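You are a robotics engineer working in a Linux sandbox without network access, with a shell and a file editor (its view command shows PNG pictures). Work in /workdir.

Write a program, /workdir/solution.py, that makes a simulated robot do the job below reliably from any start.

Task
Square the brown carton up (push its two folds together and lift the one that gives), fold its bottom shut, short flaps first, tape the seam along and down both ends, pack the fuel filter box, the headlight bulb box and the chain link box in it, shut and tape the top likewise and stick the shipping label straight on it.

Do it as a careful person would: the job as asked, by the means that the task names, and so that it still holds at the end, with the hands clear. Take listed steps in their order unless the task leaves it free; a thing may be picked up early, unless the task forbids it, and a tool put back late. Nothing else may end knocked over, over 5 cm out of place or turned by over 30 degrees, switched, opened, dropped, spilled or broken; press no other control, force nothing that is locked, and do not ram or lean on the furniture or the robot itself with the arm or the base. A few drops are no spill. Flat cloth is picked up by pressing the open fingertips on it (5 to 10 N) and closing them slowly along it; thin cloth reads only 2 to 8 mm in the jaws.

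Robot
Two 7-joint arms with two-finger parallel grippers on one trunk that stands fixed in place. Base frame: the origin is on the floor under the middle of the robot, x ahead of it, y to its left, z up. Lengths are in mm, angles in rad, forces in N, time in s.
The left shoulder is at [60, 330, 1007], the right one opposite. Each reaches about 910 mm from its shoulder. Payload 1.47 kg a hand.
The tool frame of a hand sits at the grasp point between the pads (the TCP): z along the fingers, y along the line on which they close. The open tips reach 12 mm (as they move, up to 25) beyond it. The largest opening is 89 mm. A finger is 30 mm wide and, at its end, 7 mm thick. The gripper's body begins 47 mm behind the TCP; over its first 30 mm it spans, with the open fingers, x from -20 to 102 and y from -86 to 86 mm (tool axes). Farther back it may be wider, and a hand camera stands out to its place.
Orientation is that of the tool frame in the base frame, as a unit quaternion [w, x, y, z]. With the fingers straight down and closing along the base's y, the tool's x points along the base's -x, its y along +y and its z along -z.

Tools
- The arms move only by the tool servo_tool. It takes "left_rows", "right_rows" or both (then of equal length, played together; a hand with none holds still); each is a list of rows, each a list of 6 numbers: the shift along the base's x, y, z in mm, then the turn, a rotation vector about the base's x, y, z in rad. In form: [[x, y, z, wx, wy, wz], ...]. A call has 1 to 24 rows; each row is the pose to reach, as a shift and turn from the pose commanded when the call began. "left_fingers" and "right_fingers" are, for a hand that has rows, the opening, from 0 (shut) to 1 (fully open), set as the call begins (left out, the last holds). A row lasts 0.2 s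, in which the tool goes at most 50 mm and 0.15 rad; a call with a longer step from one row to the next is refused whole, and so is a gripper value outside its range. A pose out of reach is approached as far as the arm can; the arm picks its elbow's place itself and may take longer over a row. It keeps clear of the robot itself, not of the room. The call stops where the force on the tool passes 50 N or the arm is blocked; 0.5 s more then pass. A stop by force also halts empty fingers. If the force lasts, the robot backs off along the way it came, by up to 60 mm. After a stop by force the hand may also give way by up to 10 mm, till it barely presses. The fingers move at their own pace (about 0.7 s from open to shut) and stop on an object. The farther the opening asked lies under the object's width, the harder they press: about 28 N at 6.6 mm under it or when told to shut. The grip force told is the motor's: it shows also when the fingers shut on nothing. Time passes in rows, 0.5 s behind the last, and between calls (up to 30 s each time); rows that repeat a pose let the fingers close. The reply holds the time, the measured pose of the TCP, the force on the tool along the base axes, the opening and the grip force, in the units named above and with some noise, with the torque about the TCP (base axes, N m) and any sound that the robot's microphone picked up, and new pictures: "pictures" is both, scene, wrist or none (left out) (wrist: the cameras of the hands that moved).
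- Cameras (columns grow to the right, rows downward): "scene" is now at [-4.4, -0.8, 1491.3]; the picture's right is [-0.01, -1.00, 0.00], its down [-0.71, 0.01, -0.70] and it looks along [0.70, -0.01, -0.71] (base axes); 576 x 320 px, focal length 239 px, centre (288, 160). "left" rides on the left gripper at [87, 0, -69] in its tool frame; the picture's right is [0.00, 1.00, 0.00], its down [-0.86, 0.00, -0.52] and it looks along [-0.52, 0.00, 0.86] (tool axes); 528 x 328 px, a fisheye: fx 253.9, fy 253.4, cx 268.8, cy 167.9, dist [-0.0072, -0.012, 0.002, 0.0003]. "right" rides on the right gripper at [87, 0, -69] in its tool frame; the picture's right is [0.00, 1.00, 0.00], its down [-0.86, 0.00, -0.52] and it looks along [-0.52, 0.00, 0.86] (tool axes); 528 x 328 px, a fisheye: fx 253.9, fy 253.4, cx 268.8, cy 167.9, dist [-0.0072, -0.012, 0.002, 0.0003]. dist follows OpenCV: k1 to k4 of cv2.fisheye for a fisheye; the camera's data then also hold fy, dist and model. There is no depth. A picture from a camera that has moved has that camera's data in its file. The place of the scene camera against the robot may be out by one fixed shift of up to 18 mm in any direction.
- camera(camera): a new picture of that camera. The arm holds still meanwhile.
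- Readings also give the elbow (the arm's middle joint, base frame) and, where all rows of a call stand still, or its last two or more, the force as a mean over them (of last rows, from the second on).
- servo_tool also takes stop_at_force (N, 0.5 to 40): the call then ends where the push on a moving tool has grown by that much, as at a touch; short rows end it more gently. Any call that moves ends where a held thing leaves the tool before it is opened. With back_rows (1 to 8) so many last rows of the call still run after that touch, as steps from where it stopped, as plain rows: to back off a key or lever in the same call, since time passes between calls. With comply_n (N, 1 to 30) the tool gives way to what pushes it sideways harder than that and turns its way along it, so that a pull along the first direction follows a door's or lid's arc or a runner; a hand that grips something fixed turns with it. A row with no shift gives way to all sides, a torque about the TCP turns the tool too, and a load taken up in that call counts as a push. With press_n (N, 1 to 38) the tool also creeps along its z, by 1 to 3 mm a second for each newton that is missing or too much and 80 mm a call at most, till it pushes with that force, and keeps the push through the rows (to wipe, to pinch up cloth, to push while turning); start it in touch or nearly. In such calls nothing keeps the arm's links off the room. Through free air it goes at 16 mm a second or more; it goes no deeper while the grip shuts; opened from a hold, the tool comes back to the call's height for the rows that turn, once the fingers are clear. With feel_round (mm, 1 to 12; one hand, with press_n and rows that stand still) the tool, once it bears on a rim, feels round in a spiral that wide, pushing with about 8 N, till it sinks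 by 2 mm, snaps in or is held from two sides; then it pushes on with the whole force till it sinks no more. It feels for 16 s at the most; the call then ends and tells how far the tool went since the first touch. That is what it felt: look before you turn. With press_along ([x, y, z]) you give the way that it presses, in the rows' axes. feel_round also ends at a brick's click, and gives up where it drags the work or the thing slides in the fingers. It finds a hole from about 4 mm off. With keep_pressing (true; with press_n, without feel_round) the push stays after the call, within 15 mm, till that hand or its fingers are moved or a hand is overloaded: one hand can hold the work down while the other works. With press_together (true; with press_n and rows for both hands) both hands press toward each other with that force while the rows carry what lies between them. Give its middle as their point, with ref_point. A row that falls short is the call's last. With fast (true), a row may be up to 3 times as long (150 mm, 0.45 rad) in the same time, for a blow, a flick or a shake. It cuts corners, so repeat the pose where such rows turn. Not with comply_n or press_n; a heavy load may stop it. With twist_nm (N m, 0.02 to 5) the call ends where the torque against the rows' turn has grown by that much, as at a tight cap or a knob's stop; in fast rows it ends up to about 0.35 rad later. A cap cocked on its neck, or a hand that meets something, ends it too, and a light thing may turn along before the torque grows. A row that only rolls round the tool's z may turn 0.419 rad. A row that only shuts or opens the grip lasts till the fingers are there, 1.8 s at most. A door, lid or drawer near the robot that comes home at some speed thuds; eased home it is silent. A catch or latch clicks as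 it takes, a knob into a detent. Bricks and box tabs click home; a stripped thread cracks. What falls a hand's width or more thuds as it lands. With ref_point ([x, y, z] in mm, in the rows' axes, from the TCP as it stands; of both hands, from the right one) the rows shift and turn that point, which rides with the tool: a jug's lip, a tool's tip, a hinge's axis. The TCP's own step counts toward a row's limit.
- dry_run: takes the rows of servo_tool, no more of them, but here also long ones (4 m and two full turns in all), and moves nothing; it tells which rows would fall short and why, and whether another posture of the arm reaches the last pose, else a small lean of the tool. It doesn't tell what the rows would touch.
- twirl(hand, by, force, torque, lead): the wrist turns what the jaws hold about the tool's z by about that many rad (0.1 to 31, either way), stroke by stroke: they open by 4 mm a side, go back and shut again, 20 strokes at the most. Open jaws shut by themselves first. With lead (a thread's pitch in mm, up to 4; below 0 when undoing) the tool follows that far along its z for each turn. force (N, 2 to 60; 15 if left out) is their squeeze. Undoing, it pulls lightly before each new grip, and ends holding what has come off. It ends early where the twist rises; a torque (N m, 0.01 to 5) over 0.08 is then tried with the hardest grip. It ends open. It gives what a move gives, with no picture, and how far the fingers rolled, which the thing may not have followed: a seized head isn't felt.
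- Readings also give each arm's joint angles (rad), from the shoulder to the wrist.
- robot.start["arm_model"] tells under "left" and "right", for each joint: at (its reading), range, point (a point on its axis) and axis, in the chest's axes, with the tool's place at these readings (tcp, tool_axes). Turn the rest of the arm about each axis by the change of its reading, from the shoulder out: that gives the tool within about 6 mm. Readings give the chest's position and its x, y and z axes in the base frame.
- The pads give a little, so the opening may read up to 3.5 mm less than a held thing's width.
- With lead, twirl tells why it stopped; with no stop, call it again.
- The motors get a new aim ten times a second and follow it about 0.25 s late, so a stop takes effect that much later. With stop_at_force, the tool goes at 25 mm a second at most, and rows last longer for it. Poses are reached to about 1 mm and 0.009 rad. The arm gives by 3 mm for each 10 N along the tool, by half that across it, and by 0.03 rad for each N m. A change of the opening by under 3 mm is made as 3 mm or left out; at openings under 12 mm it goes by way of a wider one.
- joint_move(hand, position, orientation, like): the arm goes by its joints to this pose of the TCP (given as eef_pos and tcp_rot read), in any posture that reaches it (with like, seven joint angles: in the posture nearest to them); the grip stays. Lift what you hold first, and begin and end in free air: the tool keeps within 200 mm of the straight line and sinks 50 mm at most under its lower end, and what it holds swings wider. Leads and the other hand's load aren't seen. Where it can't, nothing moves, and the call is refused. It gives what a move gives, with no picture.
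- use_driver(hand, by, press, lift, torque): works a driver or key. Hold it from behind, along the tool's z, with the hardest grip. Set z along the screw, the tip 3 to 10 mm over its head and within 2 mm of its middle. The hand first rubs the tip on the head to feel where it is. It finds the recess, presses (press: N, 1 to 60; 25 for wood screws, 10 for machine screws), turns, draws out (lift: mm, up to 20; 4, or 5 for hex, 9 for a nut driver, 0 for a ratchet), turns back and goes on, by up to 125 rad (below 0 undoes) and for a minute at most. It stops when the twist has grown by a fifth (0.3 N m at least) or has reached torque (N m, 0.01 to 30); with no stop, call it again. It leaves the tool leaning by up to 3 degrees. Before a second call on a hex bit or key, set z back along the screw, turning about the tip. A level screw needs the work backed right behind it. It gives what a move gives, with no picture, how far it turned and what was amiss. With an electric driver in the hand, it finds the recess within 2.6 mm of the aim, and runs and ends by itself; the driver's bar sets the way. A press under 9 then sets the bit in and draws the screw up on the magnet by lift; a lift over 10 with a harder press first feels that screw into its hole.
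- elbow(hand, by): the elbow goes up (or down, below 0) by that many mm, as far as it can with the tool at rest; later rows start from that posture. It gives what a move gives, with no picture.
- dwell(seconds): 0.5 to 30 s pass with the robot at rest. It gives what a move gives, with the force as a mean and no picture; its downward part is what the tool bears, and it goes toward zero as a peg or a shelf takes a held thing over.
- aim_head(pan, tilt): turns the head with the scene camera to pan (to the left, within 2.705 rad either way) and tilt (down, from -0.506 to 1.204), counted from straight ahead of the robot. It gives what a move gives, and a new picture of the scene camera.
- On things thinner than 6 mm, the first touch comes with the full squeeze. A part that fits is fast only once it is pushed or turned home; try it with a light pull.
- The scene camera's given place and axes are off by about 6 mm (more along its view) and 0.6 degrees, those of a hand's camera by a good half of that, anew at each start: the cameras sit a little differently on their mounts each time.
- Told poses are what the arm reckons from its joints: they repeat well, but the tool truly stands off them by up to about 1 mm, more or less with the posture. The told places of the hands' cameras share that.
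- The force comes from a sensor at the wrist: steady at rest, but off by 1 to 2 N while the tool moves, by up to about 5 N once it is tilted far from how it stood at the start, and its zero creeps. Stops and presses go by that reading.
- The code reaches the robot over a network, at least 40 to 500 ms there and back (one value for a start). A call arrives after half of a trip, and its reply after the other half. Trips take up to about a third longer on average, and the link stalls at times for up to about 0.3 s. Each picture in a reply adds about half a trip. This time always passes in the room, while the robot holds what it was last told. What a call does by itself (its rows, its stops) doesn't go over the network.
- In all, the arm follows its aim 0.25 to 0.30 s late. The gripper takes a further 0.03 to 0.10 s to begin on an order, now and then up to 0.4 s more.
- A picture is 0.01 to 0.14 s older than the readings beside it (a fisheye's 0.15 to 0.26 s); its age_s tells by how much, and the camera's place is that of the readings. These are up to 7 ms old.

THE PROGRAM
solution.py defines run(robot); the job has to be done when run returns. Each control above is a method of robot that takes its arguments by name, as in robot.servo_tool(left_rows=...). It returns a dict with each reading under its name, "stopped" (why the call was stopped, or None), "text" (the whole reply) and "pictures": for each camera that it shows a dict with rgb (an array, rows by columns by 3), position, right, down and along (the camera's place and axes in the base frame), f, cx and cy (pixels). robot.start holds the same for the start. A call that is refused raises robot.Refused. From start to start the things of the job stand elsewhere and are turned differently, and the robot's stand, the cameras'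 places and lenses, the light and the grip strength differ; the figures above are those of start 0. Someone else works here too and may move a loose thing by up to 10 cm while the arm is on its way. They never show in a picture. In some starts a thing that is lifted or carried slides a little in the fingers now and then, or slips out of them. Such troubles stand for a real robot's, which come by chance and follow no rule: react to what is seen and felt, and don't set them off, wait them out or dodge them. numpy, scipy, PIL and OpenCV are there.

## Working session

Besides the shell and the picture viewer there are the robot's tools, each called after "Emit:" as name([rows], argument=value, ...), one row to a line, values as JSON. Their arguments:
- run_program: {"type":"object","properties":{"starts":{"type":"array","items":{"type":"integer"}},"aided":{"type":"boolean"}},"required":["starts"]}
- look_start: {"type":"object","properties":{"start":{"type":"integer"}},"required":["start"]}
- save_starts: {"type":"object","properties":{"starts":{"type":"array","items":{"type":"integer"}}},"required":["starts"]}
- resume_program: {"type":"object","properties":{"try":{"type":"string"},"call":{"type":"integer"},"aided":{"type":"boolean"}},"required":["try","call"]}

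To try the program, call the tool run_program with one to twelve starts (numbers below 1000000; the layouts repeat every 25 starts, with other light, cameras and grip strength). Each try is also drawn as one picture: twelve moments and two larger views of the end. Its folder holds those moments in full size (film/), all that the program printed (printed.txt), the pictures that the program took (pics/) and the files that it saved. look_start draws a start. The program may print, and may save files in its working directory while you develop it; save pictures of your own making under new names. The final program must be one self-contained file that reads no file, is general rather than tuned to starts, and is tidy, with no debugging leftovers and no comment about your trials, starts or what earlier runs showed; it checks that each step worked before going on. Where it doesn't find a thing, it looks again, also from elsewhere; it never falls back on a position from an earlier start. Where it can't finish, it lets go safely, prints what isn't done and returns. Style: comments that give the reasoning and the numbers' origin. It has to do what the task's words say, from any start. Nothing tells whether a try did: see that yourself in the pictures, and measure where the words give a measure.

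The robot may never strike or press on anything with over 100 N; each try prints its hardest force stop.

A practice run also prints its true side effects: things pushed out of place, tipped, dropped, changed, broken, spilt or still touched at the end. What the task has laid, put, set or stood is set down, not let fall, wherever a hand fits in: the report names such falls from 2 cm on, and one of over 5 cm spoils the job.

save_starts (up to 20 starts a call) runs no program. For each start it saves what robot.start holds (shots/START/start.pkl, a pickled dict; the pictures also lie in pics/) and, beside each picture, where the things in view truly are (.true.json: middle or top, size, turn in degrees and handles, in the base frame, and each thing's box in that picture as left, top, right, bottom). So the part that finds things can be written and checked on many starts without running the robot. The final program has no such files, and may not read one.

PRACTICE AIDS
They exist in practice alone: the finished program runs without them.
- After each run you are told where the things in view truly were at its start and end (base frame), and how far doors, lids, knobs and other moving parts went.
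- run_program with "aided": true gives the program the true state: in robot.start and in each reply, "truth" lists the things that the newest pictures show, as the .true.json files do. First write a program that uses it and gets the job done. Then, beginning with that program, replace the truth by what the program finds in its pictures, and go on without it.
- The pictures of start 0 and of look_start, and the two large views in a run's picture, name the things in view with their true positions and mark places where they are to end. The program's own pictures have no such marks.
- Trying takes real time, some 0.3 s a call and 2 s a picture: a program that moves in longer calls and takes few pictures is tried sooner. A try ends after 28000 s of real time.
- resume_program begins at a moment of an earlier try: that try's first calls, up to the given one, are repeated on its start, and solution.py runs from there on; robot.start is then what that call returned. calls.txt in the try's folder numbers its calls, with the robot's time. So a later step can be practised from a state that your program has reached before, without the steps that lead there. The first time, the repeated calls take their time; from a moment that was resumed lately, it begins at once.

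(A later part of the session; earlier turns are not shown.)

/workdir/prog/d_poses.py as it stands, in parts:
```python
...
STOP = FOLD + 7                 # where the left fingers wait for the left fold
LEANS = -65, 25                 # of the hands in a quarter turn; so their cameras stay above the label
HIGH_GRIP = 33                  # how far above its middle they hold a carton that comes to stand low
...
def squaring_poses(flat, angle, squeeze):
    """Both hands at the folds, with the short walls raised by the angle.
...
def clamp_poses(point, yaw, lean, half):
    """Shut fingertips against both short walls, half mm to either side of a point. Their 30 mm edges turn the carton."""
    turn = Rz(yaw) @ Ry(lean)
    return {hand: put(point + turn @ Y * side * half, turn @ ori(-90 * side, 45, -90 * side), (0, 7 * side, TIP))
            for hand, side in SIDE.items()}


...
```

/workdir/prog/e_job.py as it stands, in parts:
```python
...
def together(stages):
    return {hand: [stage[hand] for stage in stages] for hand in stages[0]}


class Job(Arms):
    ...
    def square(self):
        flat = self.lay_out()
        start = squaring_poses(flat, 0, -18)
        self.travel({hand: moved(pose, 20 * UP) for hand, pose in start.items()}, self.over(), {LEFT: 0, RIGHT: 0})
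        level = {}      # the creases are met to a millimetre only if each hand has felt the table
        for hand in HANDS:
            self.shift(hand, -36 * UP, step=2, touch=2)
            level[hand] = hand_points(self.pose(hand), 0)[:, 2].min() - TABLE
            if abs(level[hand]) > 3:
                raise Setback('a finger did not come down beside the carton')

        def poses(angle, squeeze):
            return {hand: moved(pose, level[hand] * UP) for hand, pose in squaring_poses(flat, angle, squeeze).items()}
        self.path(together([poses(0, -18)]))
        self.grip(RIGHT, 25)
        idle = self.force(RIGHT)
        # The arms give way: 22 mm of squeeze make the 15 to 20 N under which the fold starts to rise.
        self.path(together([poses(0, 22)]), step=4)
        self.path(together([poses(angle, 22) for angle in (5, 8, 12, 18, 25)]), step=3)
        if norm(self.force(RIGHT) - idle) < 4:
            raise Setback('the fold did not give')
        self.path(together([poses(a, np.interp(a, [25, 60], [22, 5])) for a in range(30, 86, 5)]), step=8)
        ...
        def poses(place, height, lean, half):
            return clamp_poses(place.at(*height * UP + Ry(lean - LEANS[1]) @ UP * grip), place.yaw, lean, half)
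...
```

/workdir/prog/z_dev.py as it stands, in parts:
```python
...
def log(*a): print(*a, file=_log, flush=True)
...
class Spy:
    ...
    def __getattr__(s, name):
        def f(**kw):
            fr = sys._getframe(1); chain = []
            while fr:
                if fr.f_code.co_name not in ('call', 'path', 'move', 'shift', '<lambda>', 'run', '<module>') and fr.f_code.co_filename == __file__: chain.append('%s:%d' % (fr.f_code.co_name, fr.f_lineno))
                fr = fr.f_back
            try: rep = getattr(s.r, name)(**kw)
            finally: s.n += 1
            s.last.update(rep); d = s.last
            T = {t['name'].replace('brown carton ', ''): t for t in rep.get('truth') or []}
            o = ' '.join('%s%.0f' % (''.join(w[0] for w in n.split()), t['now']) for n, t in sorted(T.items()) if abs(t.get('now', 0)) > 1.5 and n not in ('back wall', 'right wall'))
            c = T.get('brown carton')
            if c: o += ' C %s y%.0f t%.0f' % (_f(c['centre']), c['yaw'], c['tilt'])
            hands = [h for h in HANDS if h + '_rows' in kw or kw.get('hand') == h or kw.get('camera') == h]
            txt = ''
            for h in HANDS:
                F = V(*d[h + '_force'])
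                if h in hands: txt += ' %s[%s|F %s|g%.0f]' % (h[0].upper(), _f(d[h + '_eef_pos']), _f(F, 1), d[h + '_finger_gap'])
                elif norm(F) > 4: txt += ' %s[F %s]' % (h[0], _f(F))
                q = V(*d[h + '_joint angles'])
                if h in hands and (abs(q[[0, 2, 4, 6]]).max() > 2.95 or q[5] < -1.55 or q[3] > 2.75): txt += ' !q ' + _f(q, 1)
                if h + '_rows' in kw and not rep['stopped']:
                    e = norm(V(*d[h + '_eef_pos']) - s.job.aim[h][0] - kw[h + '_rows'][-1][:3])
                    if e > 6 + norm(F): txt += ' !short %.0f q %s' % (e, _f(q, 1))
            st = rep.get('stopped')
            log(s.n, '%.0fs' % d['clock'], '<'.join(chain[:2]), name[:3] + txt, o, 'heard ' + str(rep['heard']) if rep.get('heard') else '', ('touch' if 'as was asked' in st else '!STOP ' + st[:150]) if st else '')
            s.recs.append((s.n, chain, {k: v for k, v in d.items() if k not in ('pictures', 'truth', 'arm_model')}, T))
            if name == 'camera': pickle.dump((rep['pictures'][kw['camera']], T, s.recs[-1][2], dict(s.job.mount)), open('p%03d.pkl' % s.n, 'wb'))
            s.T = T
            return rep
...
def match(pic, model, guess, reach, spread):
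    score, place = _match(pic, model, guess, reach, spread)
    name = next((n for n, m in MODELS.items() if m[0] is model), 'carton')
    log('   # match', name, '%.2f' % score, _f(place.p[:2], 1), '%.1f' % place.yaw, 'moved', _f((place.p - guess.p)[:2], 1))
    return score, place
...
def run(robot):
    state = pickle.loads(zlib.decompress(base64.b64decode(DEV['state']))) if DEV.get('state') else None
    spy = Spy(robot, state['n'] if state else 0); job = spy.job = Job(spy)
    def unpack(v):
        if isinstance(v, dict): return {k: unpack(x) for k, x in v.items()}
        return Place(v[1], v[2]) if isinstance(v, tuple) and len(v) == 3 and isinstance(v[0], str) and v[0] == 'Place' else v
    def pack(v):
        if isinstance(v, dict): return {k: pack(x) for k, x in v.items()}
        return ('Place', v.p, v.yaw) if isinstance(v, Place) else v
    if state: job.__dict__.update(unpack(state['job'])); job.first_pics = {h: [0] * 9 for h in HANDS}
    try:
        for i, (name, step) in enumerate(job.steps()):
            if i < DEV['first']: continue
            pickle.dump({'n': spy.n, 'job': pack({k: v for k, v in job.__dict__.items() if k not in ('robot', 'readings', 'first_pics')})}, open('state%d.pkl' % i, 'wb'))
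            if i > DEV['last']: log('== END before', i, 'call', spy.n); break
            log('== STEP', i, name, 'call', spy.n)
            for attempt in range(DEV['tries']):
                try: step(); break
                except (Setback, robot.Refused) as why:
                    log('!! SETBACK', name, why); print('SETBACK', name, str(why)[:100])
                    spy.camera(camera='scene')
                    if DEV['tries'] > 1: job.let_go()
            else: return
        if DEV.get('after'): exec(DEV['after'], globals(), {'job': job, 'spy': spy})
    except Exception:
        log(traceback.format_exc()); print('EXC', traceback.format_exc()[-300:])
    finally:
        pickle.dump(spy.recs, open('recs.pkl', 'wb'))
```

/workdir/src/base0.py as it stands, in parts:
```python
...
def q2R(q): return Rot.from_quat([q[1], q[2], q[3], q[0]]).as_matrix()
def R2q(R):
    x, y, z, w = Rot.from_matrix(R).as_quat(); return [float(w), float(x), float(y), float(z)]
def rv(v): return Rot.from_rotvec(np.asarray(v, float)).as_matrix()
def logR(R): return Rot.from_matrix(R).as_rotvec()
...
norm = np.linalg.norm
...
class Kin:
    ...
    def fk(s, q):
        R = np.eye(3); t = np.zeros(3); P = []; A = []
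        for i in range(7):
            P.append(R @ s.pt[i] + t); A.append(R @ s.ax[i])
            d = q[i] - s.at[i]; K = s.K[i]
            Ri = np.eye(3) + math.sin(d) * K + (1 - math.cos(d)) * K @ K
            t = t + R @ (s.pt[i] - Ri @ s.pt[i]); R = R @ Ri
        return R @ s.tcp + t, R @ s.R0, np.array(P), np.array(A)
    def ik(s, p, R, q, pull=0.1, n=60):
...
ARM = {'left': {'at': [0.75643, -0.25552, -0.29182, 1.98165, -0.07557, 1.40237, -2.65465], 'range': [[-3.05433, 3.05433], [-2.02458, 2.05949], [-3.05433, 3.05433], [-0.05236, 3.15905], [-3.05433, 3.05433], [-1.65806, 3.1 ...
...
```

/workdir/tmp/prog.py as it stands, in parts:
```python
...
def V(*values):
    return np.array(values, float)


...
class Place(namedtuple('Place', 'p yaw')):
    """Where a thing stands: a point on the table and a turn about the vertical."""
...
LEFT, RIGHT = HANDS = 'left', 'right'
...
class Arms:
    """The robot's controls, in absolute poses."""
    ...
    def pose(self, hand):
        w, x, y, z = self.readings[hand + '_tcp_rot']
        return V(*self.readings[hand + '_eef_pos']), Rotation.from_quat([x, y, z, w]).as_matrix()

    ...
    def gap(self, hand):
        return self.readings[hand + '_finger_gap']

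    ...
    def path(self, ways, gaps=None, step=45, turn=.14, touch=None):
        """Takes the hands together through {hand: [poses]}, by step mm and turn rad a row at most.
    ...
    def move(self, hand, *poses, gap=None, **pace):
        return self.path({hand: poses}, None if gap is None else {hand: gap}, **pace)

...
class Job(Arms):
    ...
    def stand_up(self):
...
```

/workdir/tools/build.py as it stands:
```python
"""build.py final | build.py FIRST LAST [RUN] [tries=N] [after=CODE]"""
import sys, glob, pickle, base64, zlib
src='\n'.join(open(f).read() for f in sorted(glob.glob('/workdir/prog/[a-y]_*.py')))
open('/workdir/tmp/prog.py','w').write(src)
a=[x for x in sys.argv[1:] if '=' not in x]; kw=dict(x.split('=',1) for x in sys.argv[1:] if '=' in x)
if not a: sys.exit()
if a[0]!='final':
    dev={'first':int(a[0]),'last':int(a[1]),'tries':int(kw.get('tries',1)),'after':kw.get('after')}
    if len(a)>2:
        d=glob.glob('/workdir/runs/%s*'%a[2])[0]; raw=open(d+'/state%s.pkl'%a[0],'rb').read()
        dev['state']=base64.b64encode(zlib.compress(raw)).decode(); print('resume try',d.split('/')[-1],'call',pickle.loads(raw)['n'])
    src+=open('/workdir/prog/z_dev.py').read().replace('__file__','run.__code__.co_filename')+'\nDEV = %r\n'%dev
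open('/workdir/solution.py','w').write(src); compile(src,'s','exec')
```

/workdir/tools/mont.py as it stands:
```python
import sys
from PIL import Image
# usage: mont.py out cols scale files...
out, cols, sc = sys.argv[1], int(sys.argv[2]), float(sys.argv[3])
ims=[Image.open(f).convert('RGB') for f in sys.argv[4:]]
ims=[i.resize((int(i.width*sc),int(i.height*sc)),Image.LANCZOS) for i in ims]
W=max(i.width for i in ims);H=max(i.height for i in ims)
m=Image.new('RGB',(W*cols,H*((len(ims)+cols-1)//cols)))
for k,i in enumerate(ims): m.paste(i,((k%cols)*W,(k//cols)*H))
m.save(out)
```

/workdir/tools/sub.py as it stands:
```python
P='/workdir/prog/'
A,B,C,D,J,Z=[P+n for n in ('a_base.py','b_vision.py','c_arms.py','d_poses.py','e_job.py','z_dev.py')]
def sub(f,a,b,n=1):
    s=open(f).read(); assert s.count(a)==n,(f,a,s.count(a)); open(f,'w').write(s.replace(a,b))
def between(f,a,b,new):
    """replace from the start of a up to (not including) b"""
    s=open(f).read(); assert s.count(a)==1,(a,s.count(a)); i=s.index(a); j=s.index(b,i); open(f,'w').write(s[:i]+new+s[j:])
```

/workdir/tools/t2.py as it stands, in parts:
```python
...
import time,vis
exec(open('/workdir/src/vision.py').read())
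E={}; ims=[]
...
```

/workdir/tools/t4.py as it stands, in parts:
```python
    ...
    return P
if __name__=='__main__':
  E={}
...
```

```bash
cd /workdir/tools && python3 - <<'E'
from sub import *
sub(D,"LEANS = -65, 25 ","LEANS = -70, 20 ")
sub(J,"start = squaring_poses(flat, 0, -18)","start = squaring_poses(flat, 0, -36)")
sub(J,"self.path(together([poses(0, -18)]))","self.path(together([poses(0, -36), poses(0, -18)]), step=6)")
sub(Z,"""            log(s.n, '%.0fs' % d['clock'], '<'.join(chain[:2]), name[:3] + txt, o,""","""            if o == getattr(s, 'o', None): o = ''
            else: s.o = o
            dull = chain[0].split(':')[0] in ('wait', 'picture', 'travel', 'unwind') and '!' not in txt and not st and not rep.get('heard') and all(norm(d[h + '_force']) < 6 for h in hands)
            who = [c for c in chain if c.split(':')[0] not in ('wait', 'picture', 'travel', 'look', 'grip', 'rest')][0]
            log('.' if dull else '', s.n, who, chain[0][:4] if chain[0] != who else '', txt, o,""")
sub(Z,"log('   # match',","log('.' if reach > 300 else '', '# match',")
sub(Z,"log('== STEP', i, name, 'call', spy.n)","log('== STEP', i, name, 'call', spy.n, '%.0fs' % spy.last['clock'])")
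E
cat > last.sh <<'E'
#!/bin/bash
# usage: last.sh FROMSTEP [npics cols scale]   (env R=run prefix)
d=$(ls -d /workdir/runs/${R}* | sort -V | tail -1); echo $d; sed -n "/== STEP ${1:-[0-9]*} /,\$p" $d/log.txt | grep -v '^\.'; tail -1 $d/calls.txt
[ -n "$2" ] && python3 /workdir/tools/mont.py /workdir/tmp/m.png ${3:-2} ${4:-1} $(ls $d/pics/*.png | sort -V | tail -$2)
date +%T
E
python3 build.py && python3 t5.py 0 7 19 22 24 && python3 build.py 1 3 039
```

```text
0 sq[ 649. -236.] y-7 c14 | bench[ 540. -170.] c10 | label y-1 (0, 90) 40 176 0s
7 drag[-40.  10.] sq[ 610. -350.] y0 c18 P:head P:chai | bench[ 540. -170.] c34 | label y0 (-40, -90) 28 65 0s
19 drag[ 10. -30.] swing drag[  0. -10.] swing swing drag[-40.   0.] sq[ 543. -345.] y-2 c19 | bench[ 450. -230.] c9 | label y-6 (0, -90) 61 185 0s
22 drag[-10. -10.] sq[ 471. -327.] y-4 c16 | bench[ 450. -220.] c10 | label y-8 (0, -90) 55 173 0s
24 drag[-50.  10.] sq[ 453. -299.] y5 c14 | bench[ 470. -220.] c10 | label y3 (0, -90) 39 158 0s
resume try 039_start2 call 28
```

Emit:
resume_program(try="039_start2", call=28, aided=true)

```text
start 2: the program ran to its end; ended at 144 s after 41 calls; force stops 0; side effects: none; picture: runs/040_start2/film.png
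truly, at the start (base frame, mm): brown carton middle [550.0, -185.0, 802.0], turned -90.0 degrees; fuel filter box middle [477.0, 179.0, 822.0], turned -147.0 degrees; brown carton inside top [508.0, -185.0, 878.0], turned -90.0 degrees; headlight bulb box middle [433.0, 63.0, 820.0], turned -59.0 degrees; chain link box middle [627.0, 164.0, 814.0], turned -51.0 degrees; shipping label middle [622.0, 40.0, 875.0], turned -90.0 degrees; brown carton left bottom flap middle [468.0, -155.0, 808.0], turned to 0.0 degrees (shut 90.0, open 0.0); brown carton front bottom flap middle [464.0, -185.0, 802.0], turned to 0.0 degrees (shut 90.0, open 0.0); brown carton back bottom flap middle [464.0, -335.0, 811.0], turned to 0.0 degrees (shut 90.0, open 0.0); brown carton left wall middle [550.0, -155.0, 808.0], turned to 2.0 degrees (shut 90.0, open 0.0); brown carton back wall middle [550.0, -335.0, 811.0], turned to 178.0 degrees (shut 90.0, open 0.0); brown carton left top flap middle [632.0, -155.0, 808.0], turned to 0.0 degrees (shut 90.0, open 0.0); label stand middle [640.0, 40.0, 837.0], turned -90.0 degrees; brown carton front top flap middle [636.0, -185.0, 802.0], turned to 0.0 degrees (shut 90.0, open 0.0); brown carton back top flap middle [636.0, -335.0, 811.0], turned to 0.0 degrees (shut 90.0, open 0.0)
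truly, at the end (base frame, mm): brown carton middle [414.0, -220.0, 924.0], turned -90.0 degrees; fuel filter box middle [477.0, 179.0, 822.0], turned -147.0 degrees; brown carton inside top [491.0, -220.0, 966.0], turned -90.0 degrees; headlight bulb box middle [433.0, 63.0, 820.0], turned -59.0 degrees; chain link box middle [627.0, 164.0, 814.0], turned -51.0 degrees; shipping label middle [622.0, 40.0, 875.0], turned -90.0 degrees; brown carton left bottom flap middle [491.0, -114.0, 1006.0], turned to 0.0 degrees (shut 90.0, open 0.0); brown carton left wall middle [491.0, -114.0, 924.0], turned to 89.7 degrees (shut 90.0, open 0.0); brown carton front bottom flap middle [414.0, -220.0, 1010.0], turned to 0.0 degrees (shut 90.0, open 0.0); brown carton back bottom flap middle [568.0, -221.0, 1010.0], turned to 0.0 degrees (shut 90.0, open 0.0); brown carton right bottom flap middle [491.0, -328.0, 1006.0], turned to -0.0 degrees (shut 90.0, open 0.0); brown carton back wall middle [568.0, -221.0, 924.0], turned to 90.3 degrees (shut 90.0, open 0.0); brown carton left top flap middle [491.0, -114.0, 842.0], turned to 0.0 degrees (shut 90.0, open 0.0); brown carton right wall middle [491.0, -328.0, 924.0], turned to 89.7 degrees (shut 90.0, open 0.0); brown carton back top flap middle [568.0, -221.0, 838.0], turned to 0.5 degrees (shut 90.0, open 0.0); brown carton front top flap middle [414.0, -220.0, 838.0], turned to 0.2 degrees (shut 90.0, open 0.0)
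truly, parts that move: brown carton left bottom flap turns from 90 (shut) to 0 (open) degrees: 0 at the start, 0 to 0 on the way, 0 at the end; brown carton front bottom flap turns from 90 (shut) to 0 (open) degrees: 0 at the start, 0 to 0.1 on the way, 0 at the end; brown carton back bottom flap turns from 90 (shut) to 0 (open) degrees: 0 at the start, 0 to 0 on the way, 0 at the end; brown carton left wall turns from 90 (shut) to 0 (open) degrees: 2 at the start, 2 to 135 on the way, 89.7 at the end; brown carton back wall turns from 90 (shut) to 0 (open) degrees: 178 at the start, 45 to 178 on the way, 90.3 at the end; brown carton left top flap turns from 90 (shut) to 0 (open) degrees: 0 at the start, 0 to 0 on the way, 0 at the end; brown carton front top flap turns from 90 (shut) to 0 (open) degrees: 0 at the start, 0 to 0.2 on the way, 0.2 at the end; brown carton back top flap turns from 90 (shut) to 0 (open) degrees: 0 at the start, 0 to 0.6 on the way, 0.5 at the end
SETBACK fold the bottom shut the carton is not seen standing open
EXC ~~~~~~~^^^^^^^^^^^^^^^^
  File "solution.py", line 1246, in f
    dull = chain[0].split(':')[0] in ('wait', 'picture', 'travel', 'unwind') and '!' not in txt and not st and not rep.get('heard') and all(norm(d[h + '_force']) < 6 for h in hands)
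           ~~~~~^^^
IndexError: list index out of range
```

```bash
cd /workdir && tools/last.sh 1 4 2 1
```

```text
/workdir/runs/040_start2
== STEP 1 square the carton up call 28 48s
 # match flat carton 0.69 550.0,-260.0 0.0 moved 0.0,-0.8
 33 bear:513   R[564,-261,827|F -3.5,-1.2,10.6|g89]   
 34 bear:518   R[564,-261,827|F -2.2,-1.0,7.9|g89]   
 35 lay_out:879   R[531,-260,827|F 2.2,0.4,4.8|g90] lw2 C 521,-184,802 y-90 t0  
 36 lay_out:887   R[528,-260,863|F 0.3,0.1,0.3|g89] lw2 C 520,-184,802 y-91 t0  
 # match flat carton 0.69 519.3,-258.5 -0.5 moved -30.7,1.5
 41 square:896   L[521,-59,825|F -0.4,-0.2,0.5|g0]   touch
 42 square:896   R[518,-462,825|F 0.0,0.1,0.5|g0]   touch
 43 square:903   L[521,-59,825|F 0.0,-0.2,0.3|g0] R[517,-443,837|F -0.2,0.4,0.0|g0]   
 44 square:904 grip  R[517,-444,837|F -0.2,-0.1,0.3|g25]   
 45 square:907   L[524,-52,825|F -1.0,10.6,3.2|g0] R[518,-412,838|F -0.1,-12.5,0.1|g27] lw2 C 524,-167,802 y-91 t0  
 46 square:908   L[524,-50,825|F -1.3,12.0,3.1|g0] R[518,-401,887|F -0.8,-12.9,3.3|g27] lw22 C 524,-166,802 y-91 t0  
 47 square:911   L[522,-146,826|F -0.3,4.9,-2.3|g0] R[519,-387,980|F -0.4,-2.7,7.3|g26] lw85 C 522,-274,805 y-91 t2  
 48 square:912   L[521,-40,998|F -0.3,-0.4,-0.1|g0] r[F -0,-2,7] lw83 C 522,-274,802 y-91 t0  
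 49 square:914   R[520,-270,937|F -0.4,-3.2,6.4|g25] lw135 C 521,-279,802 y-91 t0  
 51 square:916   R[518,-374,980|F -2.3,0.4,6.9|g25] lw93 C 521,-283,802 y-91 t0  
 52 square:917   R[518,-383,1016|F 0.0,-0.2,-0.1|g25] lw86 C 521,-283,802 y-91 t0  
 # match carton 0.79 519.7,-294.5 -0.8 moved 0.6,-18.0
== STEP 2 stand it bottom up call 56 116s
 59 quarter_turn:947   L[512,-167,882|F -0.1,8.8,2.2|g0] R[505,-423,884|F -1.9,-8.3,1.4|g0] lw85 C 521,-291,802 y-91 t0  
 60 quarter_turn:948   L[490,-93,1011|F 0.0,9.1,-0.6|g0] R[488,-350,1013|F -0.7,-10.0,-0.1|g0] lw89 C 425,-221,961 y-90 t61  
 61 quarter_turn:948   L[496,-92,947|F -0.2,9.4,-0.3|g0] R[495,-350,948|F -0.4,-10.5,-0.4|g0] lw90 C 415,-221,935 y-90 t91  
 62 quarter_turn:952   L[495,-93,937|F -0.7,9.5,4.3|g0] R[494,-350,937|F -0.1,-11.1,3.1|g0] lw90 C 415,-222,924 y-90 t90  
 63 quarter_turn:953   L[494,-68,934|F -0.2,-0.2,0.0|g0] R[494,-372,935|F -0.4,-0.3,0.2|g0] lw90 C 414,-220,924 y-90 t90  
 64 spread:970 trav  L[493,-68,1040|F -0.4,-0.1,-0.1|g0] !q 0.2,1.3,2.1,0.5,2.0,-1.6,-2.1 !short 50 q 0.2,1.3,2.1,0.5,2.0,-1.6,-2.1 R[494,-373,1046|F -0.3,-0.1,0.4|g0] !short 45 q -0.2,0.3,-0.3,1.6,0.7,1.9,-0.3   
== STEP 3 fold the bottom shut call 64 139s
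 65 measure_rim:982 trav  L[493,-66,1049|F -0.3,-0.1,0.0|g0] !q 0.3,1.3,2.1,0.5,1.9,-1.6,-2.1 !short 339 q 0.3,1.3,2.1,0.5,1.9,-1.6,-2.1   
 66 measure:711 trav  R[439,-190,1152|F 0.2,0.2,-0.2|g89] !short 46 q 0.2,-0.1,0.0,1.6,0.2,1.8,0.8   
 # match carton 0.29 482.5,-219.2 -0.8 moved -7.5,0.8
 # match carton 0.29 482.5,-219.2 -0.8 moved -7.5,0.8
!! SETBACK fold the bottom shut the carton is not seen standing open
Traceback (most recent call last):
  File "solution.py", line 1279, in run
    try: step(); break
         ~~~~^^
  File "solution.py", line 1185, in <lambda>
    ('fold the bottom shut', lambda: self.fold(RIM)),
                                     ~~~~~~~~~^^^^^
  File "solution.py", line 996, in fold
    self.measure_rim(height)
    ~~~~~~~~~~~~~~~~^^^^^^^^
  File "solution.py", line 983, in measure_rim
    return self.measure(RIGHT, rim_model(height), self.carton.at(z=height + RIM), 230, .3, 'standing open')
           ~~~~~~~~~~~~^^^^^^^^^^^^^^^^^^^^^^^^^^^^^^^^^^^^^^^^^^^^^^^^^^^^^^^^^^^^^^^^^^^^^^^^^^^^^^^^^^^^
  File "solution.py", line 717, in measure
    raise Setback(f'the carton is not seen {what}')
<run_path>.Setback: the carton is not seen standing open

During handling of the above exception, another exception occurred:

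Traceback (most recent call last):
  File "solution.py", line 1282, in run
    spy.camera(camera='scene')
    ~~~~~~~~~~^^^^^^^^^^^^^^^^
  File "solution.py", line 1246, in f
    dull = chain[0].split(':')[0] in ('wait', 'picture', 'travel', 'unwind') and '!' not in txt and not st and not rep.get('heard') and all(norm(d[h + '_force']) < 6 for h in hands)
           ~~~~~^^^
IndexError: list index out of range

69 144.0 s camera
02:38:04
```

```bash
cd /workdir && cat > tools/q.py <<'E'
import pickle,sys,glob,numpy as np
np.set_printoptions(precision=1,suppress=True,linewidth=200)
d=sorted(glob.glob('/workdir/runs/%s*'%sys.argv[1]))[-1]
for n,ch,r,T in pickle.load(open(d+'/recs.pkl','rb')):
    if int(sys.argv[2])<=n<=int(sys.argv[3]):
        print(n,ch[:1],np.array(r['left_joint angles']),np.array(r['right_joint angles']))
        if str(n) in sys.argv[4:]: print(r['text']); print([k for k in r if not k.startswith(('left','right'))])
E
python3 tools/q.py 040 53 66 64
```

```text
53 ['travel:500'] [-0.3 -0.6  0.3  2.2  0.4  1.1 -0.7] [-0.1 -0.  -0.1  1.9  0.1  1.3 -0.2]
54 ['travel:500'] [-0.3 -0.6  0.3  2.2  0.4  1.1 -0.7] [-0.  -0.5  0.1  2.   0.   1.3  0.1]
55 ['wait:437'] [-0.3 -0.6  0.3  2.2  0.4  1.1 -0.7] [-0.  -0.5  0.1  2.   0.   1.3  0.1]
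56 ['picture:523'] [-0.3 -0.6  0.3  2.2  0.4  1.1 -0.7] [-0.  -0.5  0.1  2.   0.   1.3  0.1]
57 ['travel:500'] [ 0.   0.3  0.8  2.   1.   0.2 -0.4] [-0.   0.2 -0.7  2.   0.9  1.5 -1.2]
58 ['travel:500'] [-0.1  1.3  1.2  2.1  0.1 -1.1 -0.9] [-0.2  0.4 -0.6  2.4  1.6  1.5 -2.4]
59 ['quarter_turn:947'] [ 0.   1.3  1.2  2.   0.1 -1.1 -0.9] [-0.1  0.3 -0.6  2.4  1.6  1.5 -2.4]
60 ['quarter_turn:948'] [-0.2  1.1  1.7  1.5  2.1 -1.  -1.9] [-0.1 -0.1 -0.3  2.1  0.8  1.4 -0.7]
61 ['quarter_turn:948'] [ 0.1  1.5  2.   0.8  2.  -1.4 -2. ] [-0.1  0.3 -0.3  1.8  0.7  1.7 -0.4]
62 ['quarter_turn:952'] [ 0.1  1.5  1.9  0.9  2.  -1.4 -2. ] [-0.1  0.3 -0.3  1.8  0.7  1.6 -0.5]
63 ['quarter_turn:953'] [-0.   1.5  1.9  1.   2.1 -1.4 -2. ] [-0.1  0.4 -0.3  1.8  0.7  1.7 -0.5]
64 ['travel:500'] [ 0.2  1.3  2.1  0.5  2.  -1.6 -2.1] [-0.2  0.3 -0.3  1.6  0.7  1.9 -0.3]
clock: 138.6
left_eef_pos: [492.9, -67.8, 1040.4]
left_tcp_rot: [0.378, 0.91, 0.066, -0.159]
left_force: [-0.4, -0.1, -0.1]
left_ft_torque: [-0.01, -0.01, 0.03]
left_finger_gap: 0.0
left_gripper_force: 22.4
left_joint angles: [0.244, 1.314, 2.07, 0.503, 2.005, -1.6, -2.063]
left_elbow: [317.9, 217.9, 1105.9]
left hand out of reach, approached as far as the arm can: row 3 (row 3: joint 6 at its end (1 is at the shoulder); short by 6.0 mm and 0.0 rad)
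right_eef_pos: [493.6, -372.9, 1046.1]
right_tcp_rot: [-0.376, 0.91, -0.068, -0.159]
right_force: [-0.3, -0.1, 0.4]
right_ft_torque: [-0.03, -0.04, -0.02]
right_finger_gap: 0.0
right_gripper_force: 22.6
right_joint angles: [-0.155, 0.267, -0.332, 1.611, 0.654, 1.909, -0.339]
right_elbow: [181.0, -365.9, 1277.1]
left joints allow a turn about the tool's z of: [1.047, -5.061]
right joints allow a turn about the tool's z of: [3.491, -2.793]
chest position: [-0.1, 0.1, 1007.1]
chest axes: [[1.0, 0.0, 0.0], [0.0, 1.0, 0.0], [0.0, 0.0, 1.0]]
head pan, tilt: [0.003, 0.878]
['stopped', 'text', 'clock', 'chest position', 'chest axes', 'head pan, tilt', 'taken', 'stopped in row 13 (left hand)', 'stopped in row 18 (right hand)']
65 ['travel:500'] [ 0.3  1.3  2.1  0.5  1.9 -1.6 -2.1] [-0.2  0.3 -0.3  1.6  0.7  1.9 -0.3]
66 ['travel:500'] [ 0.3  1.3  2.1  0.5  2.  -1.6 -2.1] [ 0.2 -0.1  0.   1.6  0.2  1.8  0.8]
```

View /workdir/tmp/m.png

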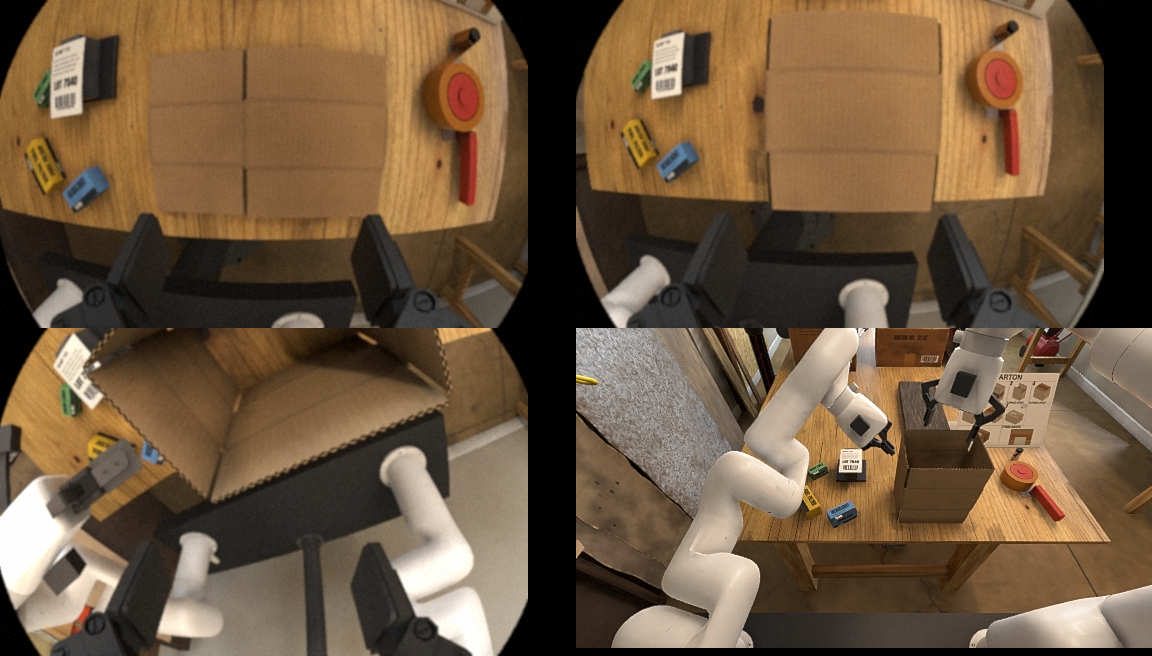

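```bash
cd /workdir
head -c 600 runs/040_start2/calls.txt; ls runs/040_start2; cat > tools/emu.py <<'E'
import sys; sys.path[:0]=['/workdir/tools','/workdir/tmp','/workdir/src']
from base0 import Kin, ARM, logR, rv, R2q, q2R
from prog import *
import pickle
np.set_printoptions(precision=1,suppress=True,linewidth=200)
K={h:Kin(ARM[h],V(0,0,1007)) for h in HANDS}
PAR=dict(pull=0.0,w=np.ones(7),q0=V(0,-.3,0,1.9,0,1.4,0),mask=np.ones(7))
def step(h,q,p,R):
    k=K[h]; W=np.diag(1/PAR['w'])
    for it in range(12):
        p1,R1,P,A=k.fk(q); e=np.r_[(p-p1)/300,logR(R@R1.T)]
        if it and norm(e)<1e-3: break
        J=np.vstack([np.cross(A,p1-P).T/300,A.T]); Ji=W@J.T@np.linalg.inv(J@W@J.T+1e-3*np.eye(6))
        dq=Ji@e
        if it==0: dq+=PAR['pull']*(np.eye(7)-Ji@J)@((PAR['q0']-q)*PAR['mask'])
        q=np.clip(q+dq*min(1,.3/(abs(dq).max()+1e-9)),k.rng[:,0]+.05,k.rng[:,1]-.05)
    return q,norm(e)*300
class Emu:
    class Refused(Exception): pass
    def __init__(s,q,cmd=None):
        s.q={h:V(*q[h]) for h in HANDS}; s.cmd=dict(cmd) if cmd else {h:K[h].fk(s.q[h])[:2] for h in HANDS}; s.trace=[]; s.ends=[]; s.gap={h:89 for h in HANDS}; s.start=s.rep()
    def rep(s):
        d={'stopped':None,'text':''}
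        for h in HANDS: d.update({h+'_eef_pos':s.cmd[h][0],h+'_tcp_rot':R2q(s.cmd[h][1]),h+'_force':np.zeros(3),h+'_finger_gap':s.gap[h],h+'_joint angles':s.q[h]})
        return d
    def dwell(s,**k): return s.rep()
    def joint_move(s,hand,position,orientation,like):
        s.cmd[hand]=V(*position),q2R(orientation); s.q[hand]=K[hand].ik(*s.cmd[hand],like,pull=0)[0]; return s.rep()
    def servo_tool(s,**kw):
        c0=dict(s.cmd); hs=[h for h in HANDS if h+'_rows' in kw]
        for i in range(len(kw[hs[0]+'_rows'])):
            err=0
            for h in hs:
                r=kw[h+'_rows'][i]; s.cmd[h]=c0[h][0]+r[:3],rv(r[3:])@c0[h][1]; s.q[h],e=step(h,s.q[h],*s.cmd[h]); err=max(err,e)
            s.trace.append((dict(s.q),err))
        s.ends.append(dict(s.q)); return s.rep()
def unpack(v):
    if isinstance(v, dict): return {k: unpack(x) for k, x in v.items()}
    return Place(v[1], v[2]) if isinstance(v, tuple) and len(v) == 3 and isinstance(v[0], str) else v
if __name__=='__main__':
    st=pickle.load(open('/workdir/runs/040_start2/state2.pkl','rb')); recs={n:r for n,c,r,T in pickle.load(open('/workdir/runs/040_start2/recs.pkl','rb'))}
    for pull in (0,.005,.02,.05):
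        PAR['pull']=pull
        J=unpack(st['job']); e=Emu({h:recs[56][h+'_joint angles'] for h in HANDS},J['aim']); j=Job(e); j.__dict__.update(J)
        try: j.stand_up()
        except Setback: pass
        print(pull)
        for i in (0,1,3,4): print(' ',e.ends[i][LEFT],e.ends[i][RIGHT])
E
python3 tools/emu.py
```

```text
1 3.6 s joint_move
2 4.8 s dwell
3 6.1 s dwell
4 6.3 s camera
5 10.4 s joint_move
6 11.6 s dwell
7 12.9 s dwell
8 13.1 s camera
9 20.5 s servo_tool
10 22.9 s servo_tool
11 24.1 s dwell
12 24.5 s camera
13 26.6 s servo_tool
14 27.9 s dwell
15 28.1 s camera
16 30.6 s servo_tool
17 31.9 s dwell
18 32.1 s camera
19 34.2 s servo_tool
20 35.5 s dwell
21 35.6 s camera
22 38.6 s servo_tool
23 41.5 s servo_tool
24 42.7 s dwell
25 42.9 s camera
26 46.7 s servo_tool
27 47.9 s dwell
28 48.2 s camera
29 51.2 s servo_tool
30 52.5 s dwell
31 52.7 s camera
32 56.2 s servo_tool
33 57.6 s servo_tool
34 58.6 s scalls.txt
film
film.png
log.txt
p031.pkl
p039.pkl
p056.pkl
p068.pkl
pics
printed.txt
recs.pkl
solution.py
state1.pkl
state2.pkl
state3.pkl
0
  [ 0.   0.3  0.8  2.   1.   0.2 -0.4] [-0.   0.2 -0.7  2.   0.9  1.5 -1.2]
  [-0.1  1.3  1.2  2.1  0.1 -1.1 -0.9] [-0.1  0.4 -0.7  2.4  1.6  1.6 -2.4]
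  [-0.2  1.1  1.7  1.4  2.1 -1.  -1.9] [-0.  -0.1 -0.4  2.1  0.8  1.4 -0.7]
  [ 0.5  1.4  2.   0.1  2.  -1.6 -2.4] [-0.   0.3 -0.4  1.8  0.7  1.7 -0.5]
0.005
  [ 0.   0.3  0.8  2.   1.   0.2 -0.4] [-0.   0.2 -0.7  2.   0.9  1.5 -1.2]
  [-0.1  1.3  1.2  2.1  0.1 -1.1 -0.9] [-0.1  0.4 -0.7  2.4  1.6  1.5 -2.4]
  [-0.3  0.2  1.1  2.1  0.8  0.5  0. ] [-0.1 -0.1 -0.3  2.1  0.8  1.4 -0.7]
  [-0.2  0.5  0.9  1.8  0.6  0.8  0.3] [-0.1  0.3 -0.3  1.8  0.7  1.7 -0.4]
0.02
  [ 0.1  0.2  0.7  2.   1.1  0.2 -0.4] [-0.   0.2 -0.7  2.   0.9  1.5 -1.2]
  [ 1.   0.4 -0.2  2.1  3.   0.7 -2.8] [-0.2  0.3 -0.6  2.4  1.6  1.5 -2.4]
  [ 1.2  0.1 -0.5  2.   1.1  0.6 -0.2] [-0.2 -0.1 -0.2  2.1  0.8  1.4 -0.8]
  [ 0.9  0.4 -0.4  1.8  1.1  1.2  0.1] [-0.2  0.3 -0.2  1.8  0.7  1.7 -0.4]
0.05
  [ 0.2  0.2  0.6  2.   1.1  0.2 -0.5] [-0.1  0.2 -0.7  2.   0.9  1.5 -1.2]
  [ 1.   0.4 -0.2  2.1  3.   0.7 -2.7] [-0.3  0.3 -0.5  2.4  1.5  1.5 -2.4]
  [ 1.   0.1 -0.3  2.   1.   0.6 -0.1] [-0.2 -0.1 -0.2  2.1  0.8  1.4 -0.8]
  [ 0.6  0.4 -0.1  1.8  1.   1.1  0.1] [-0.2  0.3 -0.2  1.8  0.6  1.6 -0.4]
```

```bash
cd /workdir
cat > tools/t6.py <<'E'
from emu import *
for like in ([.9,0,0,2.3,0,-.7,0],[.6,.3,.4,2.3,0,-.7,0],[.3,.5,.7,2.2,0,-.8,-.3],[0,.8,1,2.2,0,-.9,-.6],[1.2,.2,-.4,2.3,2.5,.8,-2.3]):
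  print(like)
  for (x,y,yaw,bx,by) in ((520,-290,0,490,-220),(640,-260,-7,540,-170),(530,-230,-27,500,-200),(560,-230,31,490,-220),(420,-230,0,450,-230)):
    def ps(x,y,z,yaw,lean,half): return clamp_poses(V(x,y,800+z),yaw,lean,half)[LEFT]
    p0=ps(x,y,160,yaw,-70,130)
    q,_=K[LEFT].ik(*p0,like,pull=0); e=Emu({LEFT:q,RIGHT:q}); j=Arms(e)
    j.move(LEFT,ps(x,y,78,yaw,-70,130)); a=e.q[LEFT]; P=K[LEFT].fk(a)[2]
    j.move(LEFT,ps(x,y,78,yaw,-70,101),ps(x,y,200,yaw,-70,101),*[ps(bx,by,200,0,l,101) for l in range(-70,21,15)],ps(bx,by,100,0,20,101),step=18,turn=.1)
    print('  ',a,'J6',P[5].round(),'el',P[3].round(),e.q[LEFT],'%.0f'%max(t[1] for t in e.trace))
E
cd tools; python3 t6.py
```

```text
[0.9, 0, 0, 2.3, 0, -0.7, 0]
   [ 0.8  0.8 -0.   2.2 -0.  -1.1  0.3] J6 [333.  52. 868.] el [ 223.  156. 1185.] [ 0.8  1.1 -0.8  0.9 -1.6 -1.5  3. ] 187
   [ 0.5  1.  -0.1  1.7 -0.6 -0.9  0.6] J6 [519. 117. 874.] el [ 295.  197. 1132.] [ 0.6  1.2 -0.8  0.7 -1.6 -1.6  3. ] 181
   [ 0.4  1.  -0.1  1.6 -1.1 -1.1  0.8] J6 [558. 167. 880.] el [ 312.  225. 1125.] [ 0.7  1.2 -0.8  0.9 -1.6 -1.6  3. ] 183
   [ 1.1  0.8  0.1  2.1  1.  -1.2 -0. ] J6 [218. -57. 871.] el [ 171.  112. 1176.] [ 0.8  1.1 -0.8  0.9 -1.6 -1.5  3. ] 187
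   [ 0.9  0.6  0.   2.6  0.1 -1.4  0.3] J6 [232. 110. 868.] el [ 193.  162. 1213.] [ 0.9  1.  -0.9  1.3 -1.6 -1.5  3. ] 115
[0.6, 0.3, 0.4, 2.3, 0, -0.7, 0]
   [ 0.6  0.8  0.3  2.2  0.  -1.1  0. ] J6 [320.  39. 870.] el [ 258.  190. 1180.] [-0.5  1.3  1.4  1.8 -0.6  0.8  1.1] 0
   [ 0.2  1.   0.3  1.7 -0.6 -0.8  0.3] J6 [496. 102. 868.] el [ 321.  258. 1130.] [ 0.6  1.2 -0.8  0.7 -1.6 -1.6  3. ] 173
   [-0.   1.   0.5  1.6 -1.4 -0.8  0.6] J6 [544. 165. 874.] el [ 338.  319. 1113.] [-0.6  1.3  1.5  1.8 -0.6  0.8  1. ] 0
   [ 1.   0.8  0.2  2.   0.9 -1.3 -0.1] J6 [217. -61. 873.] el [ 189.  119. 1173.] [ 0.8  1.1 -0.8  0.9 -1.6 -1.5  3. ] 187
   [ 0.6  0.7  0.3  2.5  0.1 -1.4  0.1] J6 [221. 100. 870.] el [ 230.  192. 1209.] [ 0.9  1.  -0.9  1.3 -1.6 -1.5  3. ] 115
[0.3, 0.5, 0.7, 2.2, 0, -0.8, -0.3]
   [ 0.3  0.9  0.6  2.2  0.  -1.1 -0.2] J6 [308.  25. 876.] el [ 290.  226. 1164.] [-0.5  1.   1.3  1.9 -0.2  0.7  0.8] 0
   [-0.   1.1  0.7  1.8 -0.5 -0.7 -0.1] J6 [476.  86. 872.] el [ 337.  301. 1112.] [-0.6  1.1  1.3  1.7 -0.3  0.8  0.8] 0
   [-0.3  1.3  0.9  1.7 -1.7 -0.5  0.6] J6 [542. 165. 873.] el [ 347.  385. 1064.] [-0.6  1.2  1.4  1.9 -0.4  0.8  0.9] 0
   [ 0.7  0.9  0.5  2.   0.8 -1.4 -0.2] J6 [216. -71. 877.] el [ 234.  141. 1157.] [-0.5  1.1  1.3  1.9 -0.3  0.7  0.9] 0
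   [ 0.3  0.8  0.6  2.5  0.1 -1.4 -0.2] J6 [210.  88. 875.] el [ 271.  228. 1191.] [-0.5  1.1  1.4  2.  -0.4  0.6  1. ] 0
[0, 0.8, 1, 2.2, 0, -0.9, -0.6]
   [ 0.1  1.   0.9  2.2  0.1 -1.1 -0.5] J6 [297.  10. 889.] el [ 324.  265. 1129.] [-0.3  0.7  1.   1.9  0.4  0.7  0.4] 0
   [-0.2  1.2  1.   1.8 -0.3 -0.6 -0.5] J6 [456.  67. 887.] el [ 348.  339. 1082.] [-0.4  0.8  1.1  1.7  0.2  0.8  0.4] 0
   [-0.5  1.5  1.2  1.9 -0.9 -0.1 -0.5] J6 [470. 140. 887.] el [ 336.  441. 1009.] [-0.4  0.8  1.2  1.9  0.1  0.7  0.6] 0
   [ 0.5  1.1  0.8  2.   0.7 -1.6 -0.5] J6 [214. -84. 886.] el [ 282.  168. 1121.] [-0.3  0.7  1.   1.9  0.4  0.7  0.4] 0
   [ 0.1  0.9  0.9  2.5  0.1 -1.4 -0.5] J6 [199.  73. 886.] el [ 312.  270. 1154.] [-0.3  0.6  1.   2.   0.5  0.6  0.4] 0
[1.2, 0.2, -0.4, 2.3, 2.5, 0.8, -2.3]
   [ 1.3  0.5 -0.5  2.1  3.   0.7 -2.6] J6 [ 342.   10. 1013.] el [ 129.  166. 1245.] [ 1.2  0.6 -0.8  1.8  1.3  1.3 -0.1] 43
   [ 1.   0.7 -0.5  1.8  2.6  0.8 -2.2] J6 [ 476.   46. 1000.] el [ 205.  153. 1197.] [ 0.8  0.6 -0.6  1.7  1.2  1.3 -0.1] 0
   [ 0.9  0.6 -0.5  1.9  2.2  1.1 -2.2] J6 [478. 114. 998.] el [ 211.  181. 1216.] [ 0.9  0.5 -0.5  1.8  1.2  1.2 -0. ] 0
   [ 2.2  1.5 -1.3  1.9  3.  -0.  -1.2] J6 [ 218. -112.  931.] el [ -74.   64. 1016.] [ 1.4  0.7 -1.1  1.8  1.5  1.5 -0.1] 0
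   [ 1.1  0.1 -0.2  2.5  3.   0.9 -2.9] J6 [ 256.   86. 1014.] el [ 112.  251. 1289.] [ 0.6  0.4 -0.1  1.9  1.1  1.   0. ] 96
```

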